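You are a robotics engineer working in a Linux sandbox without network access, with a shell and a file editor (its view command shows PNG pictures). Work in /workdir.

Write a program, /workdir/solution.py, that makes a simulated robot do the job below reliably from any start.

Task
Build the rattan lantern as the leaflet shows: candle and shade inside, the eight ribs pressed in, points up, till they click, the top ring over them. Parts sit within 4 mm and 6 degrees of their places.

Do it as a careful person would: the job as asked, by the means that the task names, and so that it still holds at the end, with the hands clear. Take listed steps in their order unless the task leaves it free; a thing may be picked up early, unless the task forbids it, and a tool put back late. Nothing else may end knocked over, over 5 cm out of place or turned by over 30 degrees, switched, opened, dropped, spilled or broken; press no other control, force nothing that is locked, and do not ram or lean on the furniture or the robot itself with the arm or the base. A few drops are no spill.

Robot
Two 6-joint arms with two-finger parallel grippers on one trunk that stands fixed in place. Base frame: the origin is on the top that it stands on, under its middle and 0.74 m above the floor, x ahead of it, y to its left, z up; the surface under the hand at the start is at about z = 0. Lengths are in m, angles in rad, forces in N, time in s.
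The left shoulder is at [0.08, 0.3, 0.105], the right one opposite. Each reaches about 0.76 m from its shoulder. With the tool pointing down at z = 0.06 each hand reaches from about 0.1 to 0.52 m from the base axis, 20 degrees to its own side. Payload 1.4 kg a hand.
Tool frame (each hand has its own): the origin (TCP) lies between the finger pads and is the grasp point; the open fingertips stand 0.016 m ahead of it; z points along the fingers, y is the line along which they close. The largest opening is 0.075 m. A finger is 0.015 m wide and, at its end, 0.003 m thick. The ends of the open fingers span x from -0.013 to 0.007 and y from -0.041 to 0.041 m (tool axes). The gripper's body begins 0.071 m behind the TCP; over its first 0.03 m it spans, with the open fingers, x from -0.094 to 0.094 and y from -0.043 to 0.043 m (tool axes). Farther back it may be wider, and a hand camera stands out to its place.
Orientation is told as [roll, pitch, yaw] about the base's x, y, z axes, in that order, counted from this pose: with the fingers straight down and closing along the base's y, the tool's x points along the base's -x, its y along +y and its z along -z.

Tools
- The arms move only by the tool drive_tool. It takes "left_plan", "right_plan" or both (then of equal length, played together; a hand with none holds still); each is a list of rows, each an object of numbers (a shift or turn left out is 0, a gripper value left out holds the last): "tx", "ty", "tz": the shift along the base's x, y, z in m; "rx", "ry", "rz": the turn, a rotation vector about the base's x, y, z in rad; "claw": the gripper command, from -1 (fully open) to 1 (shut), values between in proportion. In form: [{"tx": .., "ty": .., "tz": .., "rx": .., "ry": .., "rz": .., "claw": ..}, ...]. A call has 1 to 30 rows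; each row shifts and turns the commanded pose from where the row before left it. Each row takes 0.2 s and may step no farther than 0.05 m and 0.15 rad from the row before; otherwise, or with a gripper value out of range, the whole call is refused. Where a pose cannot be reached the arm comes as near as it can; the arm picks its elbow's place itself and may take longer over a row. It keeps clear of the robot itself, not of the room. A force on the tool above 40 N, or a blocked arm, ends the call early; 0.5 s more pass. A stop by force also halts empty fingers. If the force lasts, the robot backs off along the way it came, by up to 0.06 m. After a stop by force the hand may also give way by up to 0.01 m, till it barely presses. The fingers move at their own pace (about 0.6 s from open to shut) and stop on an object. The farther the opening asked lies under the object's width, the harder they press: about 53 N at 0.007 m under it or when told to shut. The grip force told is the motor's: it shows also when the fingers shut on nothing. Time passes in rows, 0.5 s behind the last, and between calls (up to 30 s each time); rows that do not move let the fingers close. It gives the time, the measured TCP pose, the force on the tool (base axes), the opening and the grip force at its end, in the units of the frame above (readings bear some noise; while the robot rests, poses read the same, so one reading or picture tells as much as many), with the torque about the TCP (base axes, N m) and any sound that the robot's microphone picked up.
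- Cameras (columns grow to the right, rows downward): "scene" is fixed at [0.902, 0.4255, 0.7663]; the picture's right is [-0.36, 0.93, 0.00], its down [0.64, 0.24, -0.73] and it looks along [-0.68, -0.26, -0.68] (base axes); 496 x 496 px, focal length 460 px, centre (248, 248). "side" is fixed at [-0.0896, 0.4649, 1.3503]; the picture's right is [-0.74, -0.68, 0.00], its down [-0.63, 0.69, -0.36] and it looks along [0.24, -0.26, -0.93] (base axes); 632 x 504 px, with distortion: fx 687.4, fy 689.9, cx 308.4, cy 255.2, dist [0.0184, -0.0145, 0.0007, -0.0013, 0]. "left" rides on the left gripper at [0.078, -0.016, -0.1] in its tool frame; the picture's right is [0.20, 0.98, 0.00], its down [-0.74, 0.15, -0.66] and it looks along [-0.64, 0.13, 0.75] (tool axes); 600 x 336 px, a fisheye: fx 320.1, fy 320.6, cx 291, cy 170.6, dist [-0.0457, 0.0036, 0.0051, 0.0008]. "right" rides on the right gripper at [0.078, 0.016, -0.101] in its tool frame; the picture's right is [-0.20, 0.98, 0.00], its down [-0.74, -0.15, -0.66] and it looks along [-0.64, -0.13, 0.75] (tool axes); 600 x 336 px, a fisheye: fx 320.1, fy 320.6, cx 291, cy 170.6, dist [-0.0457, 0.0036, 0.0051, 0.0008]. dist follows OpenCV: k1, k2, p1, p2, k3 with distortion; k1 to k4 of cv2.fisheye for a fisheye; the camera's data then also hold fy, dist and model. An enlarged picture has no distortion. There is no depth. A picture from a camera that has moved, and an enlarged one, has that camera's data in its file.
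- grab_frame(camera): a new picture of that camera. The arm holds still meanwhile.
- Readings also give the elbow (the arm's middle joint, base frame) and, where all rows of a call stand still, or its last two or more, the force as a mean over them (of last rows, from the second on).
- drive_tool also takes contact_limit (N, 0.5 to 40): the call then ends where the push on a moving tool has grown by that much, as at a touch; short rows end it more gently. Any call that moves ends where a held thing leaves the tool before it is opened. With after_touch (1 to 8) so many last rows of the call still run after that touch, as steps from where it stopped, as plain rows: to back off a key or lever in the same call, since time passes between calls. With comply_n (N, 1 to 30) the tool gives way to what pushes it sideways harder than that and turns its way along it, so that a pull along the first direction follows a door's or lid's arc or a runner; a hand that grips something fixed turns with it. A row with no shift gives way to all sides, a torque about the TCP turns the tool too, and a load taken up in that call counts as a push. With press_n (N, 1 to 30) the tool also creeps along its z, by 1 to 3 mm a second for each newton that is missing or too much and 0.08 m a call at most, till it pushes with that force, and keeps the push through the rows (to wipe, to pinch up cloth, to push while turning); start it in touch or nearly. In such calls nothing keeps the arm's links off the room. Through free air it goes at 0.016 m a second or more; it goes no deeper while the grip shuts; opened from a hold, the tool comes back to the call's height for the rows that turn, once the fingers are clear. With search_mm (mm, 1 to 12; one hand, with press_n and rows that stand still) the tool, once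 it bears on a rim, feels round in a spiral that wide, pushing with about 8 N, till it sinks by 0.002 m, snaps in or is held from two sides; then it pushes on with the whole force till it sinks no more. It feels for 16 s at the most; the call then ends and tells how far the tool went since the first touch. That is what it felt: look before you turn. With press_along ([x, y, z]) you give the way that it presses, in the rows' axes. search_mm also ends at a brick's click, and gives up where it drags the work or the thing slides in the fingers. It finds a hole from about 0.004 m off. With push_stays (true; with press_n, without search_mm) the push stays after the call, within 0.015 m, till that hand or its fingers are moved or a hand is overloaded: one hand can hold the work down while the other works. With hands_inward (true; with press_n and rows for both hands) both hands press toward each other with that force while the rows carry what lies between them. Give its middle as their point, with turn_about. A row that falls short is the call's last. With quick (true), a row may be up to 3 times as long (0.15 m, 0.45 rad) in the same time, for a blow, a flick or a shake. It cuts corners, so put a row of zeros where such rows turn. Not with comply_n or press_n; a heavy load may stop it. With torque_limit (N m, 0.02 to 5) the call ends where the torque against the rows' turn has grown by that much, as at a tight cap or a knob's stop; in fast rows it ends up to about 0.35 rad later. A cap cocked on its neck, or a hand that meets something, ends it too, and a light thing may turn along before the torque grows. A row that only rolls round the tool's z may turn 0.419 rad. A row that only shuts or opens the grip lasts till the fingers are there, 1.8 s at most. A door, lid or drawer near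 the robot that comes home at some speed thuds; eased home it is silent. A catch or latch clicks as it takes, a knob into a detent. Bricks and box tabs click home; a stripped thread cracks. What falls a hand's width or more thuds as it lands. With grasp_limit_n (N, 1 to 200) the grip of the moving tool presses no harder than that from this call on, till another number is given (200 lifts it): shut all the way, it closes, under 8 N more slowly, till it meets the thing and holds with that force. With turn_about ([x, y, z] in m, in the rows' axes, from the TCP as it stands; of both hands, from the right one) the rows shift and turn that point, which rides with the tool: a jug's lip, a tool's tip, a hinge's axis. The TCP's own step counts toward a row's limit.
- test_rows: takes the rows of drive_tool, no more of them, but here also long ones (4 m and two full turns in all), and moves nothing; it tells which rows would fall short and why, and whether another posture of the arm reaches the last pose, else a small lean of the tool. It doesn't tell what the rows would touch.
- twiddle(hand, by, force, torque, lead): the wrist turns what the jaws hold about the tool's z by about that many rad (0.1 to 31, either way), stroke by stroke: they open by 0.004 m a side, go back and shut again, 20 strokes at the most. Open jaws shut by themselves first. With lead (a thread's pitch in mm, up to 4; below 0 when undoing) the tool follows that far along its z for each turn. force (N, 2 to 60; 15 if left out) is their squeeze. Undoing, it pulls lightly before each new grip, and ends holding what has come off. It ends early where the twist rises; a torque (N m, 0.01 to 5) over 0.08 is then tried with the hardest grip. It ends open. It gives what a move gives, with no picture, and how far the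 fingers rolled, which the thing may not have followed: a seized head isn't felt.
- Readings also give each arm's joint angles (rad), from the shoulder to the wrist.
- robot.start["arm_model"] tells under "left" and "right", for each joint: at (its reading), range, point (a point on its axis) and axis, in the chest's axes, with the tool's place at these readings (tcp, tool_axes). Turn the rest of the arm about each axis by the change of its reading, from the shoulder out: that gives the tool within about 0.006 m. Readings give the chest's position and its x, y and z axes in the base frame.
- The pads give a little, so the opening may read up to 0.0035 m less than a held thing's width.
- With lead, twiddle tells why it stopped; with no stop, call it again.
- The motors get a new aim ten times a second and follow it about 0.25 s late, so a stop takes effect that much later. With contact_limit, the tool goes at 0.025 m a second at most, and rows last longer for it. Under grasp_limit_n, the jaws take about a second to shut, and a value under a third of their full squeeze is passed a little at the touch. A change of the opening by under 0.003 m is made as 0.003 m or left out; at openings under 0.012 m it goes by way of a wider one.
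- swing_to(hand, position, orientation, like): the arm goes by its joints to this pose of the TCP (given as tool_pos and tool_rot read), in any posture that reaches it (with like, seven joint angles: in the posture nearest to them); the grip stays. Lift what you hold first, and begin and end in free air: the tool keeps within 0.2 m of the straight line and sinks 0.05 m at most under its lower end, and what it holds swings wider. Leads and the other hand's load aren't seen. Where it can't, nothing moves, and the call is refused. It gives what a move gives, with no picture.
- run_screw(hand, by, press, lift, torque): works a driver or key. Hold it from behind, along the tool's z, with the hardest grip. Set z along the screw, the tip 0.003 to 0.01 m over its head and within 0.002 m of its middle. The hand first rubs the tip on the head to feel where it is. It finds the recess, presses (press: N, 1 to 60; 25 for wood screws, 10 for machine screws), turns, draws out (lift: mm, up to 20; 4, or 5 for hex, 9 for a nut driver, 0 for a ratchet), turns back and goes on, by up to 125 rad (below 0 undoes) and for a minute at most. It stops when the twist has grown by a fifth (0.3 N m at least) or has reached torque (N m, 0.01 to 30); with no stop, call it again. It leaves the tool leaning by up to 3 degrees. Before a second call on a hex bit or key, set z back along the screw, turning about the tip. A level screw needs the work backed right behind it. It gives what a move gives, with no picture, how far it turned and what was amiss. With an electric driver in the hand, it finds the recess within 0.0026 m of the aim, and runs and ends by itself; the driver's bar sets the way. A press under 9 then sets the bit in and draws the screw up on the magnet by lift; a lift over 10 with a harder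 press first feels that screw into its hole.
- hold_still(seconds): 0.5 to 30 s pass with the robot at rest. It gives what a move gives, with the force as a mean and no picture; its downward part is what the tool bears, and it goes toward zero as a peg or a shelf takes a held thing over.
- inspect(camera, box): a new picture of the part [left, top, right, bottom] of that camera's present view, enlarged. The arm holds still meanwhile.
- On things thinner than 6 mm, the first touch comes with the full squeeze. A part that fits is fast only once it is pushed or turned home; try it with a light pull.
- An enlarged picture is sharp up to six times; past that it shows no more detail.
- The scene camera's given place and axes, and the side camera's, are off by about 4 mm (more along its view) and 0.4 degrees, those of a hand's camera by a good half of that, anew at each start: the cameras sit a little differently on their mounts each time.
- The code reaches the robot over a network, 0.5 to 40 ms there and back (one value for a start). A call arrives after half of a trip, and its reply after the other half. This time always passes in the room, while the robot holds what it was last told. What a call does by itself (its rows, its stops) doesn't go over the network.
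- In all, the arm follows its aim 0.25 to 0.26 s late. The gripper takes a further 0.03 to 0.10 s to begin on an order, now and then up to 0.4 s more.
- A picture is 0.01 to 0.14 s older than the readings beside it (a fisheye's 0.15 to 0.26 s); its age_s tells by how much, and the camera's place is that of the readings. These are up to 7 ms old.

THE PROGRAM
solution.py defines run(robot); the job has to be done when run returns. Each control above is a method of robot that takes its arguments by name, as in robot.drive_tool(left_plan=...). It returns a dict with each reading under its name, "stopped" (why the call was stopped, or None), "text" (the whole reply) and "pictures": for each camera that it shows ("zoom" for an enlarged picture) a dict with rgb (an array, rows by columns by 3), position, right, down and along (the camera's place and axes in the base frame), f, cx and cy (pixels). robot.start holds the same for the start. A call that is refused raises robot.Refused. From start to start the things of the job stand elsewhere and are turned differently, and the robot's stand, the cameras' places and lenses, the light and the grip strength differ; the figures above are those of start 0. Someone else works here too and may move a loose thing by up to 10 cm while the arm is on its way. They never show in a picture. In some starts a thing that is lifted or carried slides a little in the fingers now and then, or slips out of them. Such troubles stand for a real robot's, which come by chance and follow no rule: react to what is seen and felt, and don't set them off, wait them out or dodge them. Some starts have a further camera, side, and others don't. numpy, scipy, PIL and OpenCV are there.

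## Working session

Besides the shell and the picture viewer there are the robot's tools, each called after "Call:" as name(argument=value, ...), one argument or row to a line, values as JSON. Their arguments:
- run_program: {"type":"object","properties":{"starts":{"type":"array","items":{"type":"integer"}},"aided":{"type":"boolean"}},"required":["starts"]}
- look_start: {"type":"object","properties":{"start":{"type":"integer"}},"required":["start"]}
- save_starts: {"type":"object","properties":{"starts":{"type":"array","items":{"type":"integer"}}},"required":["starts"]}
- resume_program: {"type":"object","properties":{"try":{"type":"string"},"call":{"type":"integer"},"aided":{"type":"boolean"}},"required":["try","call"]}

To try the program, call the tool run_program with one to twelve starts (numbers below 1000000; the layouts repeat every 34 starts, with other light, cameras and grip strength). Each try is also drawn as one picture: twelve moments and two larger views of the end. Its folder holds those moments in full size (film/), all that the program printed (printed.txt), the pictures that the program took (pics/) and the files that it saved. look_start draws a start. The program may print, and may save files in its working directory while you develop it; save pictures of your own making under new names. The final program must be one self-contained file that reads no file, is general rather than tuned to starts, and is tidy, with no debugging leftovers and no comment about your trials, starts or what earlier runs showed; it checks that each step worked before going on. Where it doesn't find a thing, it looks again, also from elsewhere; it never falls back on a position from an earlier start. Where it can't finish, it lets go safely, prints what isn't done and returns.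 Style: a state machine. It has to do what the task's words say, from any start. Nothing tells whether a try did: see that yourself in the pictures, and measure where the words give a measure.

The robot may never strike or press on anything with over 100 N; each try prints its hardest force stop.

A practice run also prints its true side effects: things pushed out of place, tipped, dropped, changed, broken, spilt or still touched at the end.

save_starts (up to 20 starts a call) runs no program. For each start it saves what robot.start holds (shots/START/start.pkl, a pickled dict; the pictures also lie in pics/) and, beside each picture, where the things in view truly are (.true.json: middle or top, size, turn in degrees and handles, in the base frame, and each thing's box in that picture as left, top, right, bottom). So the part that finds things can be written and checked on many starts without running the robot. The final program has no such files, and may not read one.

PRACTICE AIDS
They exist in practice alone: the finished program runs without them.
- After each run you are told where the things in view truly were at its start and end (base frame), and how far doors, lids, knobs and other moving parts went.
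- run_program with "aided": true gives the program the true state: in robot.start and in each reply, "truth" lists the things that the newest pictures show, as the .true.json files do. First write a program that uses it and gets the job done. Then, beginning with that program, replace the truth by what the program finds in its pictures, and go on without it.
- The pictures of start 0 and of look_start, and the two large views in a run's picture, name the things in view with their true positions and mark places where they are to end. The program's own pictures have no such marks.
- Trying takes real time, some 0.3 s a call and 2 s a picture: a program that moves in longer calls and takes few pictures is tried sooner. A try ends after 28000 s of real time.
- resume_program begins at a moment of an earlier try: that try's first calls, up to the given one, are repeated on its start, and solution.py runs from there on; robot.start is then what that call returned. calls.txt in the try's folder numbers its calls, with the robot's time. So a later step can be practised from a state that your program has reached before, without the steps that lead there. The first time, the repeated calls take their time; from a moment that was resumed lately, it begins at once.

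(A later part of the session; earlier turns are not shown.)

```bash
cd /workdir && ls && ls runs | tail -30 && wc -l src/*.py && diff -rq src /tmp/src_048
```

```text
build.sh
dev
pics
runs
shots
solution.py
src
start0
state
v
042_start5116
042_start5120
042_start5124
042_start5131
042_start5133
043_start5100
044_start5100
045_start5100
046_start5100
046_start5105
047_start3412
047_start3428
047_start5100
047_start5102
047_start5104
047_start5107
047_start5110
047_start5113
047_start5116
047_start5120
048_start3401
048_start3408
048_start3419
048_start3429
048_start5100
048_start5104
048_start5107
048_start5110
048_start5124
048_start5131
   148 src/a_geom.py
    77 src/b1_space.py
   350 src/b_view.py
   155 src/b_wkit.py
   131 src/b_xfind.py
   192 src/c_arm.py
   373 src/d_rig.py
   367 src/e_plan.py
   307 src/f_sight.py
   371 src/g_job.py
  2471 total
```

```bash
cd /workdir && cat src/d_rig.py src/c_arm.py
```

```text
# ---------------------------------------------------------------- driving and looking

OPEN_WIDTH = 0.075
ROW_KEYS = ("tx", "ty", "tz", "rx", "ry", "rz")
NO_LOAD = np.zeros((0, 4))

# Balls that fill a finger (x, z, radius) and the rest of the hand (x, y, z, radius), in mm.
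FINGER = np.array([(-2, 14, 2), (5, 14, 2), (-10, 4, 2.5), (-2, 4, 2.5), (5, 4, 2.5),
                   (-20, -7, 3), (-8, -7, 3), (4, -7, 3), (-31, -19, 4), (-19, -19, 4),
                   (-8, -19, 4), (3, -19, 4), (-43, -34, 7), (-28, -34, 7), (-13, -34, 7),
                   (1, -34, 7), (-60, -54, 12), (-32, -54, 12), (-4, -54, 12), (-85, -63, 12)]) / 1e3
PALM = np.array([(x, y, -80, 14) for x in (-82, -56, -30, -5) for y in (-31, 0, 31)]
                + [(-44, 0, z, 32) for z in (-110, -145, -180)] + [(-82, 0, -100, 18)]) / 1e3
LINK_RADII = [0.058] + [0.046] * 8
MAST = [Drum(Pose(np.zeros(3)), 0.05, 0, 0.09), Drum(Pose(0.05 * UP, about(LEFT, -0.29)), 0.032, 0, 0.8)]


class Trouble(Exception):
    """A step did not go as planned; the text tells what was seen or felt."""


@dataclass
class Wish:
    """A view that is wanted: of the needed points, from about this distance and elevation (degrees).

    It should show the welcome points too, come from another side than the eyes in unlike,
    and have none of the twins behind the points.
    """
    needed: np.ndarray
    distance: float
    elevation: float
    unlike: tuple = ()
    welcome: tuple = ()
    twins: tuple = ()


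class Arm:
    """Poses here are true ones; only aim and reading are in the motors' terms."""

    def __init__(self, rig, side):
        self.rig, self.side = rig, side
        self.chain = Chain(rig.robot.start, side)
        self.linkage = Linkage(self.chain)
        self.foot = self.linkage.foot
        self.column = Drum(Pose(self.foot), 0.06, 0, 0.25)
        self.plinth = Block(Pose(self.foot), [-0.052, -0.118, 0], [0.052, 0.118, 0.064])
        stalk = np.linspace([-0.015, 0, -0.125], self.chain.mount.at([0, 0, -0.011]), 8)
        self.palm = np.vstack([PALM, np.c_[stalk, [0.006] * 7 + [0.02]]])
        self.load, self.lag = NO_LOAD, np.zeros(6)
        self.note(rig.robot.start)
        self.aim = self.reading

    def note(self, reply):
        side = self.side
        self.reading = Pose(reply[side + "_tool_pos"], from_rpy(reply[side + "_tool_rot"]))
        self.width, self.push = reply[side + "_grip_width"], reply[side + "_force"][2]
        q = np.array(reply[side + "_joint angles"])[self.chain.used]
        exact = self.chain.solve(self.reading, q, true=False, margin=-0.05)
        self.q = q if exact is None else exact

    @property
    def hand(self):
        return self.chain.hand(self.q)

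    @property
    def other(self):
        return self.rig.arms["left" if self.side == "right" else "right"]

    def hand_balls(self, width=None):
        """The hand as balls (x, y, z, radius) in its own frame."""
        x, z, r = FINGER.T
        y = (self.width if width is None else width) / 2 + r
        return np.vstack([np.c_[x, y, z, r], np.c_[x, -y, z, r], self.palm])

    def balls(self, hands, width=None, load=NO_LOAD):
        """The arm with its hand and a load as centres and radii, for each of these hand poses."""
        joints = self.linkage.forward(self.linkage.inverse(hands)[0])[1]
        shoulder, elbow, knuckle, wrist = np.moveaxis(joints, -2, 0)
        motor = wrist + 0.066 * unit(np.cross(wrist - knuckle, np.cross(UP, wrist - self.foot)))
        links = [*np.linspace(elbow, knuckle, 6), *np.linspace(shoulder, elbow, 5)[2:4], motor]
        own = np.vstack([self.hand_balls(width), load])
        return (np.concatenate([np.stack(links, -2), hands.at(own[:, :3])], -2),
                np.r_[LINK_RADII, own[:, 3]])

    def solid(self, hand=None, load=NO_LOAD):
        return Balls(*self.balls(hand or self.hand, load=load))

    def gaps(self, hands, solids, width=None, load=NO_LOAD):
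        """For each hand pose, the balls' centres and their gaps to the solids and the arms' feet."""
        centres, radii = self.balls(hands, width, load)
        gaps = nearest([*solids, self.other.column, self.other.plinth], centres)
        hand = np.s_[..., len(LINK_RADII):]
        gaps[hand] = np.minimum(gaps, nearest([self.column, self.plinth], centres))[hand]
        return centres, gaps - radii

    def clearance(self, hands, solids, width=None, load=NO_LOAD):
        return self.gaps(hands, solids, width, load)[1].min(-1)

    def angles_for(self, hand):
        q = self.chain.solve(hand, self.linkage.inverse(hand)[0])
        if q is None:
            raise Trouble(f"a pose is out of the {self.side} arm's reach")
        return q

    def send(self, aims, opening=None, step=0.045, **options):
        """Command these read poses in rows no longer than the step, once they have proved to be in reach."""
        poses = [self.aim]
        for aim in aims:
            start, gap = poses[-1], poses[-1].gap(aim)
            count = int(max(norm(gap[:3]) / step, norm(gap[3:]) / min(0.145, 6 * step))) + 1
            poses += [start.nudged(gap * k / count) for k in range(1, count + 1)]
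        rows = [dict(zip(ROW_KEYS, map(float, a.gap(b)))) for a, b in zip(poses, poses[1:])]
        if opening is not None:
            rows[0]["claw"] = float(np.clip(1 - 2 * opening / OPEN_WIDTH, -1, 1))
        for first in range(0, len(rows), 30):
            plan = {self.side + "_plan": rows[first:first + 30]}
            if opening is None and "fall short" in self.rig.call("test_rows", **plan)["text"]:
                raise Trouble(f"a move is out of the {self.side} arm's reach")
            reply = self.rig.call("drive_tool", **plan, **options)
            self.aim = poses[min(first + 30, len(rows))]
            if reply["stopped"] or "out of reach" in reply["text"]:
                self.aim = self.reading
                raise Trouble(f"the {self.side} arm {reply['stopped'] or 'fell short'}")

    def grip(self, opening):
        self.send([self.aim], opening)

    def move(self, *goals, step=0.02, touching=False):
        """Go in straight lines through these poses; in free air, learn how far the joints lag."""
        angles = [self.angles_for(goal) for goal in goals]
        self.send([self.chain.read(q + self.lag) for q in angles], step=step)
        if not touching:
            self.lag = np.clip(self.lag + 0.7 * (angles[-1] - self.q), -0.04, 0.04)

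    def settle(self, goal):
        """Come down on the goal in short steps, till the floor is felt or the goal is just passed."""
        free, over = self.push, min(self.hand.p[2] - goal.p[2], 0.01)
        for height in takewhile(lambda _: self.push < free + 5, np.arange(over, -0.003, -0.002)):
            self.move(goal.shifted(height * UP), step=0.01, touching=True)

    def press(self, goal, forces, done):
        """Push straight down toward the goal, harder step by step till done() holds, and ease off."""
        bias = self.lag
        with suppress(Trouble):
            for k, force in enumerate(takewhile(lambda _: not done(), forces)):
                q = self.angles_for(goal.shifted(UP * min(0, self.hand.p[2] - goal.p[2])))
                if k > 0:
                    bias = bias + 0.7 * (q - self.q)
                aim = self.chain.read(q + bias - force * self.linkage.yielding(self.q))
                self.send([self.aim.nudged(self.aim.gap(aim) / 2), aim])
        self.move(goal.shifted(UP * (self.hand.p[2] - goal.p[2])), step=0.01, touching=True)

    def can_press(self, hands, force):
        """For each hand pose, whether the pose to be commanded for this push is clear of the robot."""
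        q = self.linkage.inverse(hands)[0]
        aims = self.linkage.forward(q - force * self.linkage.yielding(q))[0]
        return (self.linkage.inverse(aims)[1] > 0.02) & (self.clearance(aims, MAST) > 0.005)

    def touch_down(self):
        """Lower the hand till it or its load meets something."""
        with suppress(Trouble):
            for _ in range(8):
                self.send([self.aim.shifted(-0.04 * UP)], step=0.01, contact_limit=8)

    def rise(self, height=0.24):
        """Lift the hand over the things on the table, leaning and shifting it as its reach needs."""
        hand = self.hand
        if hand.p[2] < height - 0.02:
            out = heading(bearing(hand.p - self.foot))
            lean, back, short = grid(rad(np.arange(-21, 60, 7)), np.arange(-2, 5) * 0.03, np.arange(4) / 4)
            steps = np.hstack([np.outer((1 - short) * (height - hand.p[2]), UP) - np.outer(back, out),
                               np.outer(lean, np.cross(out, UP))])
            rooms = [self.linkage.inverse(hand.nudged(share * steps))[1] for share in (0.5, 1)]
            shortfall = np.maximum([[0.1], [0.2]] - np.array(rooms), 0).sum(0)
            cost = abs(lean) + 8 * abs(back) + 8 * short + 30 * shortfall
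            with suppress(Trouble):
                self.move(hand.nudged(steps[cost.argmin()]))

    def route(self, goal, solids):
        """Joint angles between which the arm can sweep freely to the goal, or None."""
        solids = solids + [self.other.solid(load=self.other.load)]
        ends = self.linkage.inverse(self.hand)[0], self.linkage.inverse(goal)[0]
        low, high = self.linkage.limits.T + [[0.1], [-0.1]]
        places, room = self.gaps(self.linkage.forward(np.array(ends))[0], solids, load=self.load)

        def free(angles):
            """Near an end, each ball may be as close to things as it is there."""
            centres, gaps = self.gaps(self.linkage.forward(angles)[0], solids, load=self.load)
            wanted = (room - 0.003 + 0.15 * norm(centres[:, None] - places, axis=-1)).min(1)
            return (gaps > np.minimum(wanted, 0.022)).all(-1)

        def passable(a, b):
            way = np.linspace(a, b, int(np.abs(b - a).max() / 0.03) + 2)
            return free(way[2::5]).all() and free(way).all()

        if passable(*ends):
            return []
        random = self.rig.random
        for scatter in 0.15, 0.2, 0.3, 0.45:
            along = random.uniform(-0.1, 1.1, (200, 1))
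            spread = scatter * np.minimum(0.3 + 3 * np.abs(along * (1 - along)), 1) * SWAY
            nodes = random.normal(ends[0] + along * (ends[1] - ends[0]), spread)
            nodes = nodes[((nodes > low) & (nodes < high)).all(1)]
            nodes = nodes[self.linkage.inverse(self.linkage.forward(nodes)[0])[1] > 0.1]
            nodes = np.vstack([ends, nodes[free(nodes)]])
            way = shortest_way(nodes, passable)
            if way is not None:
                return way
        return None

    def travel(self, goal, solids, opening=None):
        """Go to the goal round the solids and the other arm, and only there set the fingers'
        opening; tell whether there was a way."""
        vias = self.route(goal, solids)
        if vias is None:
            return False
        aims, start, self.lag = [], self.q, np.zeros(6)
        for stop in [*(self.linkage.forward(via)[0] for via in vias), goal]:
            end = self.chain.solve(stop, self.linkage.inverse(stop)[0], margin=0.02)
            if end is None:
                return False
            hands = self.linkage.forward(np.linspace(start, end, 9))[0]
            gaps = np.array([hands[k].gap(hands[k + 1]) for k in range(8)]).reshape(8, 2, 3)
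            count = int(8 * (norm(gaps, axis=-1) / [0.035, 0.12]).max()) + 1
            shares = np.r_[0.4, np.arange(1, count), count - 0.3, count] / count
            aims += [self.chain.read(start + (end - start) * share) for share in shares]
            start = end
        self.send(aims)
        if norm(self.hand.p - goal.p) > 0.025:
            raise Trouble(f"the {self.side} arm did not arrive")
        if opening is not None and abs(opening - self.width) > 0.003:
            self.grip(opening)
        return True

    def vantages(self, wish, screens):
        """Hand poses for the wished view past the screens, the best first, and how much each misses."""
        random, count = self.rig.random, 12000
        needed, distance, elevation = wish.needed, wish.distance, rad(wish.elevation)
        points, middle = np.vstack([needed, *wish.welcome]), np.mean(needed, axis=0)
        lens, mount = self.rig.lenses[self.side], self.chain.mount
        far = distance * np.exp(random.normal(0, 0.22, count))
        high = np.clip(random.normal(elevation, 0.28, count), 0.15, 1.55)
        around, spin = random.uniform(-np.pi, np.pi, (2, count))
        out = np.cos(high)[:, None] * heading(around) + np.sin(high)[:, None] * UP
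        rays = lens.ray(random.uniform([0.15, 0.12], [0.85, 0.45], (count, 2)) * lens.size)
        eyes = Pose(middle + far[:, None] * out, about(out, spin) @ swing(rays, -out))
        hands = eyes @ mount.inverse
        angles, room = self.linkage.inverse(hands)
        cost = (2 * np.log(far / distance) ** 2 + (high - elevation) ** 2
                + 0.05 * np.abs(angles - self.q).sum(-1) + 0.05 * (angles[:, 4] - np.pi / 2) ** 2)
        for eye in wish.unlike:
            cost += np.maximum(out @ unit(eye - middle), 0) ** 4
        keep = np.flatnonzero((room > 0.12) & (np.minimum(hands.p, eyes.p)[:, 0] > 0.04))
        keep = keep[np.argsort(cost[keep])[:1200]]
        hands, eyes, cost = hands[keep], eyes[keep], cost[keep]
        local, own = hands.inverse.at(points), self.hand_balls(0)
        seen = (lens.inside(lens.project(mount.local(local)), 15)
                & ~Balls(own[:, :3], own[:, 3]).hides(local, mount.p)
                & ~hidden_by(screens, points, eyes.p[:, None])
                & ~hidden_by(wish.twins, 3 * points - 2 * eyes.p[:, None], eyes.p[:, None]))
        missed = 1 - seen[:, :len(needed)].mean(1)
        order = np.argsort(cost + 4 * missed + 1.5 * (1 - seen.mean(1)))
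        return hands[order], missed[order]

    def go_to_any(self, hands, solids, margin, opening=None):
        """Travel to the first of these poses that is free and has a way; tell whether one had."""
        crowd, tried = solids + [self.other.solid(load=self.other.load)], 0
        for first in range(0, len(hands.p), 60):
            some = hands[first:first + 60]
            for k in np.flatnonzero(self.clearance(some, crowd) > margin):
                if self.travel(some[k], solids, opening):
                    return True
                tried += 1
                if tried == 3:
                    return False
        return False

    def rests(self):
        """Poses in which the arm is drawn back and up, the outward ones first."""
        azimuth, reach = grid(rad(np.array([30, 50, 10, 70, -10, -30, -50])), [0.22, 0.3])
        azimuth = azimuth * np.sign(self.foot[1])
        return Pose(self.foot + reach[:, None] * heading(azimuth) + 0.28 * UP, tool_axes(azimuth, rad(38)))


SWAY = np.array([0.7, 1, 1, 1, 0.5, 0.5])


def shortest_way(nodes, passable):
    """The nodes on a short way from the first to the second, testing only the steps it needs."""
    lengths = norm((nodes[:, None] - nodes) / SWAY, axis=-1)
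    costs, sure = lengths + lengths ** 2 / 3 + 0.3, set()
    for _ in range(90):
        before, way = dijkstra(costs, indices=1, return_predecessors=True)[1], [0]
        while way[-1] > 1 or len(way) == 1:
            way.append(before[way[-1]])
        if way[-1] != 1:
            return None
        for a, b in zip(way, way[1:]):
            if (a, b) not in sure and not passable(nodes[a], nodes[b]):
                costs[a, b] = costs[b, a] = np.inf
                break
            sure.add((a, b))
        else:
            return list(nodes[way[1:-1]])
    return None


class Rig:
    """The robot with its two arms and its cameras."""

    def __init__(self, robot):
        self.robot, self.random, self.clicks = robot, np.random.default_rng(0), 0
        self.arms = {side: Arm(self, side) for side in ("left", "right")}
        pictures = robot.start["pictures"]
        self.lenses = {name: Lens(picture) for name, picture in pictures.items()}
        self.fixed = {name: (camera_pose(picture), spread_of(0.005, 0.005, 0.007, 0.007))
                      for name, picture in pictures.items() if name not in self.arms}

    def call(self, control, **arguments):
        """Use a control, note the readings, and keep count of the push fits that are heard to be home."""
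        reply = getattr(self.robot, control)(**arguments)
        for arm in self.arms.values():
            if arm.side + "_tool_pos" in reply:
                arm.note(reply)
        heard = reply.get("heard") or ""
        self.clicks += heard.count("snap") - heard.count("pop")
        return reply

    def eye(self, name):
        if name in self.fixed:
            return self.fixed[name]
        arm = self.arms[name]
        return arm.chain.camera_doubt(arm.q)

    def solids(self):
        return [solid for arm in self.arms.values() for solid in (arm.solid(), arm.column)]

    def sees(self, name, points, screens):
        """The share of these points that the camera has in plain sight."""
        eye, lens = self.eye(name)[0], self.lenses[name]
        return np.mean(lens.inside(lens.project(eye.local(points)))
                       & ~hidden_by(self.solids() + screens, points, eye.p))

    def view(self, name, picture):
        angles = self.arms[name].q if name in self.arms else None
        return View(name, picture, *self.eye(name), angles, self.solids())

    def frame(self, name):
        return self.view(name, self.call("grab_frame", camera=name)["pictures"][name])

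    def zoom(self, name, points, margin=0.01):
        """An enlarged view of the space round these points."""
        eye, lens = self.eye(name)[0], self.lenses[name]
        cloud = np.reshape(points, (-1, 1, 3)) + margin * np.vstack([np.eye(3), -np.eye(3)])
        uv = np.clip(lens.project(eye.local(cloud.reshape(-1, 3))), 0, lens.size)
        low, high = uv.min(0), uv.max(0)
        side = np.minimum(max((high - low).max(), lens.size.max() / 6), lens.size)
        low = np.clip((low + high - side) / 2, 0, lens.size - side)
        box = [int(v) for v in (*low, *(low + side))]
        return self.view(name, self.call("inspect", camera=name, box=box)["pictures"]["zoom"])

    def learn(self, fit):
        """Better a camera's pose from a fit of its one view to something that is known."""
        view = fit.views[0]
        eye, firmness = fit.sighting()
        if view.name in self.arms:
            self.arms[view.name].chain.learn(view.angles, eye, firmness)
        else:
            pose, doubt = self.fixed[view.name]
            doubt = np.linalg.inv(np.linalg.inv(doubt) + firmness)
            self.fixed[view.name] = pose.nudged(doubt @ firmness @ pose.gap(eye)), doubt


# ---------------------------------------------------------------- arm model

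class Linkage:
    """An arm's plain geometry, for many poses at once: a turntable, three hinges in a plane,
    a wrist that swings out of that plane, and a roll."""

    STRAIGHT = np.array([0, 0, 0, 0, np.pi / 2, 0])
    STIFFNESS = np.array([340, 340, 480, 14, 14, 14])

    def __init__(self, chain):
        tool, P, A = chain.walk(self.STRAIGHT)
        self.limits = chain.limits
        self.signs = np.sign(A[range(6), [2, 1, 1, 1, 0, 2]])
        self.foot = P[0] * [1, 1, 0]
        wrist = np.array([P[5, 0], P[5, 1], P[4, 2]])
        self.tool = Pose(tool.p - wrist)
        links = np.diff([self.foot, P[1], P[2], P[3], wrist], axis=0)
        self.links = links[:, 2] + 1j * links[:, 0]

    def forward(self, q):
        """The hand's pose, and the places of shoulder, elbow, forearm's end and wrist."""
        a = (q - self.STRAIGHT) * self.signs
        pitch = np.cumsum(a[..., :4] * [0, 1, 1, 1], -1)
        plane = np.cumsum(self.links * np.exp(1j * pitch), -1)[..., None]
        joints = self.foot + plane.real * UP + plane.imag * heading(a[..., :1])
        R = (about(UP, a[..., 0]) @ about(LEFT, pitch[..., 3]) @ about(AHEAD, a[..., 4])
             @ about(UP, a[..., 5]))
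        return Pose(joints[..., 3, :], R) @ self.tool, joints

    def inverse(self, hand):
        """The angles for a hand's pose, and the room that is left to the joints' ends."""
        wrist = (hand @ self.tool.inverse).p - self.foot
        azimuth = bearing(wrist)
        R = about(-UP, azimuth) @ hand.R
        pitch = np.arctan2(R[..., 0, 2], R[..., 2, 2])
        post, upper, fore, last = self.links
        span = wrist[..., 2] + 1j * norm(wrist[..., :2], axis=-1) - post - last * np.exp(1j * pitch)
        cosine = (abs(span) ** 2 - abs(upper) ** 2 - abs(fore) ** 2) / (2 * abs(upper * fore))
        bend = np.arccos(np.clip(cosine, -1, 1))
        elbow = bend - np.angle(fore / upper)
        shoulder = np.angle(span / (upper + fore * np.exp(1j * elbow)))
        a = [azimuth, shoulder, elbow, wrap(pitch - shoulder - elbow),
             -np.arcsin(np.clip(R[..., 1, 2], -1, 1)), np.arctan2(R[..., 1, 0], R[..., 1, 1])]
        q = self.STRAIGHT + np.stack(a, -1) * self.signs
        room = np.minimum(q - self.limits[:, 0], self.limits[:, 1] - q).min(-1)
        return q, np.minimum(room, bend - 0.35)

    def yielding(self, q):
        """How far the joints give way for each newton with which the hand pushes down."""
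        up, down = (self.forward(q[..., None, :] + nudge * np.eye(6))[0] for nudge in (0.01, -0.01))
        return (up.p - down.p)[..., 2] / 0.02 / self.STIFFNESS


class Chain:
    """One arm's kinematics: as the motors read it, and as the pictures show it to be.

    The errors are, per joint, a small shift and turn of its axis, a zero offset, a gain
    and a sag under gravity, and last the shift and turn of the camera on its mount.
    """

    MASSES = (1.3, 1.0, 0.4, 0.9)
    SPREAD = np.r_[[0.012, 0.012, 0.008], [0.007] * 3, ([0.0015] * 3 + [0.005] * 3) * 5,
                   [0.02, 0.02, 0.02, 0.04, 0.04, 0.04], [0.008] * 6,
                   [0.0, 0.002, 0.002, 0.005, 0.005, 0.005], [0.002] * 3, [0.005] * 3]
    PLAY = np.array([0.0004] * 3 + [0.0015] * 3)

    def __init__(self, start, side):
        model, chest = start["arm_model"][side], np.array(start["chest position"])
        self.used = [i for i, (low, high) in enumerate(model["range"]) if high > low]
        self.rest = np.array(model["at"])[self.used]
        self.limits = np.array(model["range"])[self.used]
        self.points = np.array(model["point"])[self.used] + chest
        self.axes = unit(np.array(model["axis"])[self.used])
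        self.tool = Pose(model["tcp"] + chest, squared_up(np.transpose(model["tool_axes"])))
        self.given_mount = self.tool.inverse @ camera_pose(start["pictures"][side])
        self.errors = np.zeros(len(self.SPREAD))
        self.doubt = np.diag(self.SPREAD ** 2)
        self.sightings = []

    def walk(self, q, shifts=None):
        """Tool pose, joint points and joint axes at these angles."""
        R, t = np.eye(3), np.zeros(3)
        points, axes = np.empty((6, 3)), np.empty((6, 3))
        for i in range(6):
            point = self.points[i]
            if shifts is not None:
                bent = R @ turn(shifts[i, 3:])
                t, R = t + R @ (point + shifts[i, :3]) - bent @ point, bent
            points[i], axes[i] = R @ point + t, R @ self.axes[i]
            R = R @ turn(self.axes[i] * (q[i] - self.rest[i]))
            t = points[i] - R @ point
        return Pose(t, R) @ self.tool, points, axes

    def read(self, q):
        return self.walk(q)[0]

    def gravity(self, q):
        tool, P, A = self.walk(q)
        middles = np.array([(P[1] + P[2]) / 2, (P[2] + P[3]) / 2, P[4], tool.p - 0.12 * tool.z])
        weights = 9.81 * np.array(self.MASSES) * (np.arange(6)[:, None] <= [1, 2, 3, 5])
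        lever = ((middles[None] - P[:, None]) * weights[..., None]).sum(1)
        return A[:, 1] * lever[:, 0] - A[:, 0] * lever[:, 1]

    def bent(self, q):
        e = self.errors
        return self.walk(q + e[36:42] + e[42:48] * (q - self.rest) + e[48:54] * self.gravity(q),
                         e[:36].reshape(6, 6))

    def hand(self, q):
        return self.bent(q)[0]

    @property
    def mount(self):
        return self.given_mount.nudged(self.errors[54:])

    def camera(self, q):
        """The camera's pose, and how its shift and turn depend on the errors."""
        hand, P, A = self.bent(q)
        eye = hand @ self.mount
        J = np.zeros((6, len(self.errors)))
        for i in range(6):
            link = self.link_axes(q, i)
            J[:3, 6 * i:6 * i + 3] = J[3:, 6 * i + 3:6 * i + 6] = link
            J[:3, 6 * i + 3:6 * i + 6] = -skew(eye.p - P[i]) @ link
        J[:, 36:42] = np.vstack([np.cross(A, eye.p - P).T, A.T])
        J[:, 42:48] = J[:, 36:42] * (q - self.rest)
        J[:, 48:54] = J[:, 36:42] * self.gravity(q)
        J[:3, 54:57] = J[3:, 57:60] = hand.R
        return eye, J

    def link_axes(self, q, joint):
        R = np.eye(3)
        for i in range(joint):
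            R = R @ turn(self.axes[i] * (q[i] - self.rest[i]))
        return R

    def camera_doubt(self, q):
        eye, J = self.camera(q)
        return eye, J @ self.doubt @ J.T + np.diag(self.PLAY ** 2)

    def learn(self, q, eye, firmness):
        """Take in that at angles q the camera was seen at this pose, with this information."""
        play = np.diag(self.PLAY ** 2)
        self.sightings.append((q, eye, firmness @ np.linalg.inv(np.eye(6) + play @ firmness)))
        self.fit_errors()

    def fit_errors(self):
        s = self.SPREAD
        for _ in range(2):
            H, b = np.eye(len(s)), np.zeros(len(s))
            for angles, seen, weight in self.sightings:
                expected, J = self.camera(angles)
                H += (J * s).T @ weight @ (J * s)
                b += (J * s).T @ weight @ (expected.gap(seen) + J @ self.errors)
            inverse = np.linalg.inv(H)
            self.errors = s * (inverse @ b)
        self.doubt = inverse * np.outer(s, s)

    def pull_on(self, landmark):
        """How firmly the sightings hold the landmark that they rest on, and whither they pull it."""
        firmness = pull = coupling = 0
        for angles, seen, weight in self.sightings:
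            expected, J = self.camera(angles)
            lever = carrier(landmark.p, seen.p)
            firmness += lever.T @ weight @ lever
            pull += lever.T @ weight @ seen.gap(expected)
            coupling += J.T @ weight @ lever
        return firmness - coupling.T @ self.doubt @ coupling, pull

    def follow(self, motion):
        """Move the sightings along with their landmark."""
        self.sightings = [(angles, motion @ seen, weight) for angles, seen, weight in self.sightings]
        self.fit_errors()

    def solve(self, goal, q, true=True, margin=0.0):
        """Angles near q that bring the hand to the goal, or None."""
        scale = np.array([1, 1, 1, 0.25, 0.25, 0.25])
        low, high = self.limits[:, 0] + margin, self.limits[:, 1] - margin
        for _ in range(25):
            hand, P, A = self.bent(q) if true else self.walk(q)
            miss = hand.gap(goal) * scale
            if np.abs(miss).max() < 1e-5:
                return q
            J = np.vstack([np.cross(A, hand.p - P).T, A.T]) * scale[:, None]
            step = np.linalg.solve(J.T @ J + 2e-5 * np.eye(6), J.T @ miss)
            moved = np.clip(q + step * min(1, 0.6 / np.abs(step).max()), low, high)
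            if np.abs(moved - q).max() < 1e-5:
                break
            q = moved
        return None
```

```bash
cd /workdir && cat src/g_job.py
```

```text
# ---------------------------------------------------------------- the job

PRESS_FORCES = (5, 10, 13, 16, 19, 23, 27)
MOST_SETBACKS = 11


class Job:
    """The state machine. Each state is a method that returns the next, or None at the end.

    begin, calibrate, survey, and then for each part: choose, approach, grasp, carry, align, insert,
    press (a rib), release, check; at last finish. A part that can't be seated as it lies goes from
    carry to lay_aside. A state that fails leads to recover, or to give_up if too many have failed
    since the last part went in.
    """

    def __init__(self, robot):
        self.rig = Rig(robot)
        self.sight = Sight(self.rig)
        self.plan = self.held = self.focus = None
        self.setbacks = self.clicks = 0
        self.mishaps = Trouble, robot.Refused, ValueError

    @property
    def world(self):
        return self.sight.world

    def run(self, state):
        while state is not None:
            try:
                state = state()
            except self.mishaps as mishap:
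                state = self.setback(f"{state.__name__}: {mishap}", self.recover)

    def setback(self, text, remedy):
        """Count a step that failed or went aside; give the remedy while there is still patience."""
        print(text)
        self.setbacks += 1
        return remedy if self.setbacks <= MOST_SETBACKS else self.give_up

    # What is in the hand

    def in_hand(self):
        """The held part as it should now be."""
        part = self.plan.part
        part.pose = self.plan.arm.hand @ self.held
        return part

    def hold(self, held):
        self.held = held
        self.plan.arm.load = NO_LOAD if held is None else self.plan.part.kind.balls(held)

    def grip_is_right(self):
        width = METHODS[self.plan.part.kind].width
        return max(width - 0.005, 0.001) < self.plan.arm.width < width + 0.006

    def check_grip(self):
        if not self.grip_is_right():
            raise Trouble(f"the {self.plan.part.kind.name} is not in the fingers")

    def is_holding(self):
        return self.held is not None and self.grip_is_right()

    def has_clicked(self):
        return bool(self.plan.seat) and self.plan.part.kind is RIB and self.rig.clicks > self.clicks

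    def loosen(self, shift, tilt):
        """Allow that the held part may have shifted and swung about the fingers by so much."""
        part = self.in_hand()
        play = spread_of(shift, shift, tilt, tilt * (part.kind is RING))
        part.doubt = part.doubt + carried_to(play, self.plan.arm.hand.p, part.pose.p)

    def hand_for(self, shift):
        return self.plan.goal.shifted(shift) @ self.held.inverse

    def working_space(self):
        """The arm at the first stop and at the goal."""
        plan = self.plan
        hand = plan.goal @ plan.grip
        shifts = plan.stops[0], 0.05 * UP, 0
        return [plan.arm.solid(hand.shifted(shift), plan.arm.load) for shift in shifts]

    def travel(self, goal, opening=None):
        """Take the working arm to the goal; the other makes way if need be."""
        arm, other = self.plan.arm, self.plan.arm.other
        space = [arm.solid(hand, arm.load) for hand in (arm.hand, goal)]
        crowded = other.clearance(other.hand, space[1:]) < 0.04
        if crowded or not arm.travel(goal, self.sight.obstacles(), opening):
            self.sight.park(other, space)
            if not arm.travel(goal, self.sight.obstacles(), opening):
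                raise Trouble(f"the {arm.side} arm has no free way")

    def home_in(self, stand_off, first=False):
        """Look at the part to be taken, and keep at this stand-off from it till the looks agree."""
        plan, part = self.plan, self.plan.part
        for look in range(3):
            if self.sight.refind(plan.arm, part, first and not look) < 0.006:
                return
            plan.arm.move(part.pose @ plan.grip @ stand_off)
        raise Trouble(f"the {part.kind.name}'s place is unsure")

    def slip_off_edge(self, hand):
        """For a rib that lies beside the board, with a finger standing on its edge: go further out,
        and close till that finger has rolled the rib off and dropped. Give the hand's new goal."""
        arm, across = self.plan.arm, unit(hand.R[:, 1] * [1, 1, 0])
        hand = hand.shifted(0.008 * across * np.sign(across @ (hand.p - self.world.base.p)))
        arm.move(hand.shifted(0.016 * UP), step=0.005, touching=True)
        arm.settle(hand)
        arm.grip(METHODS[RIB].width + 0.005)
        arm.settle(hand)
        return hand

    def miss(self, stop, sure):
        """Measure the held part: how far it is from a stop sideways, and how far it is turned."""
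        plan, part = self.plan, self.in_hand()
        fit = self.sight.measure(part, plan.seat, plan.arm.other, self.working_space(), sure)
        self.check_grip()
        if fit is None:
            raise Trouble(f"the {part.kind.name} in the hand is not made out")
        part.doubt = fit.doubt
        self.hold(plan.arm.hand.inverse @ fit.pose)
        gap = fit.pose.gap(plan.goal.shifted(stop))
        return norm(gap[:2]), norm(gap[3:])

    def come_down_to(self, stop):
        """Reach a stop from above, so that the joints' play lies as it will further down."""
        self.plan.arm.move(self.hand_for(stop + 0.005 * UP), self.hand_for(stop), step=0.008)
        self.loosen(0.0005, 0.003)

    def descend(self, beside):
        """Lower the held part stage by stage, mending the aim anew where it pushes a rib out of its
        click; tell whether it got down."""
        plan = self.plan
        for height in METHODS[plan.part.kind].stages:
            for _ in range(3):
                plan.arm.move(self.hand_for(beside + height * UP), step=0.004, touching=height < 0.006)
                if (self.in_hand().pose.p - plan.goal.p)[2] > max(height, 0) + 0.004:
                    return False
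                if self.rig.clicks >= self.clicks:
                    break
        return True

    def let_go(self, doubt):
        """Leave the part, which should be at its goal, and draw the fingers off upward."""
        arm, part = self.plan.arm, self.plan.part
        part.pose, part.doubt = self.plan.goal, doubt
        self.world.loose.append(part)
        self.hold(None)
        arm.grip(min(METHODS[part.kind].width + 0.016, OPEN_WIDTH))
        raised = arm.hand.shifted(np.outer([0.06, 0.05, 0.04, 0.03], UP))
        arm.move(raised[np.argmax(arm.linkage.inverse(raised)[1] > [0.05, 0.05, 0.05, -9])], step=0.015)

    def put_down(self):
        self.plan.arm.settle(self.hand_for(0))
        self.let_go(spread_of(0.005, 0.001, 0.05, self.plan.part.kind.spin / 3))

    def back_out(self, seats):
        """Raise the held part to its first stop; plan anew for the first of these seats that will do."""
        plan, arm = self.plan, self.plan.arm
        height = (self.in_hand().pose.p - plan.goal.p)[2]
        if height < plan.stops[0][2]:
            arm.move(arm.hand.shifted((plan.stops[0][2] - height) * UP), step=0.01)
        self.loosen(0.003, 0.05)
        plans = (replan(self.world, arm, plan.part, self.held.inverse, seat) for seat in seats)
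        self.plan = next(filter(None, plans), plan)

    # States

    def begin(self):
        """Lift the hands out of whatever stands round them, and find the base."""
        for arm in self.rig.arms.values():
            arm.rise()
        if self.world is None:
            self.sight.find_base()
        return self.calibrate

    def calibrate(self):
        self.sight.calibrate()
        return self.survey

    def survey(self):
        self.sight.survey(self.focus, self.world.open_seats[0].kind)
        return self.choose

    def choose(self):
        """Pick the next seat in the leaflet's order, a part for it and a way to get it there."""
        world = self.world
        if not world.open_seats:
            return self.finish
        kind = world.open_seats[0].kind
        parts = those(kind, world.loose)
        if not parts:
            return self.survey
        in_the_way = Drum(world.base, BASE_RADIUS + 0.04, -1, 1)
        parts = [part for part in parts if in_the_way.distance(part.middle) < 0] or parts
        if kind is RIB and not those(RIB, world.built) and not self.setbacks:
            rank_seats(world, self.rig)
        seats = those(kind, world.open_seats)
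        seat = max(seats, key=lambda seat: any(enters(part, seat) for part in parts))
        parts = [part for part in parts if enters(part, seat)] or parts
        planner = Planner(world, self.rig, parts, seat, self.setbacks / 2)
        self.plan = planner.direct(parts)
        if self.plan is None or self.setbacks > 2:
            self.plan = cheapest(filter(None, [self.plan, planner.indirect()]))
        if self.plan is None:
            self.focus = parts[0].middle * [1, 1, 0]
            world.loose.remove(parts[0])
            raise Trouble(f"no arm can take the {kind.name} as it seems to lie")
        self.focus, self.clicks = self.plan.part.middle * [1, 1, 0], self.rig.clicks
        return self.approach

    def approach(self):
        """Look whether the part is still there, and go before it."""
        plan, arm, part = self.plan, self.plan.arm, self.plan.part
        hand = part.pose @ plan.grip
        self.world.tried.append(hand)
        space = [arm.solid(one) for one in (hand, lifted(part.pose, hand, plan.lift))]
        if arm.other.clearance(arm.other.hand, space) < 0.04:
            self.sight.park(arm.other, space)
        seen = self.sight.face(arm, part, (hand @ APPROACH @ arm.chain.mount).p)
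        if seen:
            self.sight.refind(arm, part, first=True)
        self.travel(part.pose @ plan.grip @ APPROACH, METHODS[part.kind].opening)
        self.sight.glance(part)
        self.home_in(APPROACH, first=not seen)
        return self.grasp

    def grasp(self):
        """Go round the part, seeing on the way that it is still there; take it and lift it."""
        plan, arm, part = self.plan, self.plan.arm, self.plan.part
        arm.move(part.pose @ plan.grip @ APPROACH, part.pose @ plan.grip @ NEAR)
        self.home_in(NEAR)
        hand, flat = part.pose @ plan.grip, part.kind is RIB and part.pose.tilt > 1
        if flat:
            arm.settle(hand)
        else:
            arm.move(hand, step=0.01, touching=True)
        if self.sight.refind(arm, part) > 0.008:
            raise Trouble(f"the {part.kind.name} has shifted")
        if flat and arm.hand.p[2] - hand.p[2] > 0.005:
            hand = self.slip_off_edge(hand)
        self.world.loose.remove(part)
        taken = arm.hand.inverse @ part.pose
        arm.grip(0)
        self.check_grip()
        self.hold(taken.shifted((plan.grip.inverse.p - taken.p) * LEFT))
        if part.kind is RIB and plan.seat and enters(part, plan.seat) and self.setbacks % 3:
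            pose = self.in_hand().pose
            plan.goal = Pose(pose.p + (plan.goal.p - pose.p) * UP, pose.R)
            return self.press
        part.doubt = spread_of()
        self.loosen(0.003, 0.05)
        arm.move(lifted(part.pose, hand, 0.03), lifted(part.pose, hand, plan.lift), step=0.015)
        return self.carry

    def carry(self):
        """Bring the part to its first stop, and the other arm's camera to where it can watch."""
        self.check_grip()
        self.travel(self.hand_for(self.plan.stops[0]))
        self.check_grip()
        if self.plan.seat is None:
            return self.lay_aside
        self.sight.post(self.plan.arm.other, self.plan.seat, self.working_space())
        return self.align

    def align(self):
        """Go by the stops to just over the seat, mending the aim by what the cameras see."""
        plan, slack = self.plan, METHODS[self.plan.part.kind].slack
        for k, stop in enumerate(plan.stops):
            last = k == len(plan.stops) - 1
            for attempt in range(4):
                if k or attempt:
                    self.come_down_to(stop)
                off, turned = self.miss(stop, slack / 2 if last else 0.0015)
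                if off < (slack if last else 0.012) and turned < (0.025 if last else 0.12):
                    break
        return self.insert

    def insert(self):
        """Lower the part into its guide; if it stands on the edge, lift it and line it up anew."""
        plan, kind = self.plan, self.plan.part.kind
        method = METHODS[kind]
        for attempt in range(8):
            if self.descend((attempt > 1) * 0.8 * method.slack * heading(2.4 * attempt)):
                return self.press if kind is RIB else self.release
            self.come_down_to(plan.stops[-1])
            self.loosen(0.001, 0.03)
            for _ in range(3):
                if self.miss(plan.stops[-1], method.slack / 2)[0] < method.slack:
                    break
                self.come_down_to(plan.stops[-1])
        raise Trouble(f"the {kind.name} does not go in")

    def press(self):
        """Push the rib home, no harder than it needs to click."""
        self.plan.arm.press(self.hand_for(0), PRESS_FORCES, self.has_clicked)
        return self.release

    def release(self):
        self.let_go(spread_of(0.002, 0.002, 0.02, 0.02 * (self.plan.part.kind is RING)))
        if not self.has_clicked():
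            self.sight.park(self.plan.arm)
        return self.check

    def check(self):
        """A part is built in once it has clicked (a rib), or is seen to sit in its place, the hand gone."""
        plan, part, world = self.plan, self.plan.part, self.world
        if not self.has_clicked():
            fit = self.sight.measure(part, plan.seat, plan.arm.other, [], 0.0012)
            if fit is None:
                raise Trouble(f"the {part.kind.name} is not seen in its place")
            part.pose, part.doubt = fit.pose, fit.doubt
            off = part.middle - plan.seat.middle
            if norm(off) > 0.0035 or off[2] > METHODS[part.kind].proud or part.pose.tilt > rad(4):
                text = f"check: the {part.kind.name} is {norm(off) * 1000:.0f} mm off"
                return self.setback(text, self.choose)
        world.loose = [other for other in world.loose if other is not part]
        world.built.append(plan.seat if part.kind is RIB else part)
        world.open_seats.remove(plan.seat)
        self.setbacks, self.clicks = 0, self.rig.clicks
        return self.choose

    def lay_aside(self):
        self.put_down()
        return self.setback(f"The {self.plan.part.kind.name} is laid down, to be taken anew.", self.choose)

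    def recover(self):
        """With a part in hand try again or lay it aside; without, clear the view and look round."""
        if self.plan is not None and self.has_clicked():
            return self.check if self.held is None else self.release
        if self.is_holding():
            self.back_out([self.plan.seat, None] if self.setbacks % 3 else [None])
            return self.carry
        if self.plan is not None:
            self.focus = self.plan.arm.hand.p * [1, 1, 0]
            self.hold(None)
            self.plan.arm.grip(max(self.plan.arm.width, METHODS[self.plan.part.kind].opening))
        for arm in self.rig.arms.values():
            arm.rise()
        if not self.sight.calibrated:
            return self.begin
        for arm in self.rig.arms.values():
            self.sight.park(arm)
        return self.survey

    def finish(self):
        for arm in self.rig.arms.values():
            self.sight.park(arm)
        print(f"All parts are in their places; {self.rig.clicks} of {len(HOLES)} ribs were heard to click.")

    def give_up(self):
        """Put down what is held, take the hands away and tell what is left to do."""
        if self.is_holding() and not self.has_clicked():
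            with suppress(*self.mishaps):
                self.back_out([None])
                self.travel(self.hand_for(self.plan.stops[0]))
                self.put_down()
        if self.held is not None:
            with suppress(*self.mishaps):
                self.plan.arm.touch_down()
                self.let_go(spread_of())
        for arm in self.rig.arms.values():
            with suppress(*self.mishaps):
                arm.rise()
                self.sight.park(arm)
        left = [seat.kind.name for seat in self.world.open_seats] if self.world else ["all of it"]
        print("Not done:", ", ".join(left) or "drawing the hands back")


def run(robot):
    job = Job(robot)
    job.run(job.begin)
```

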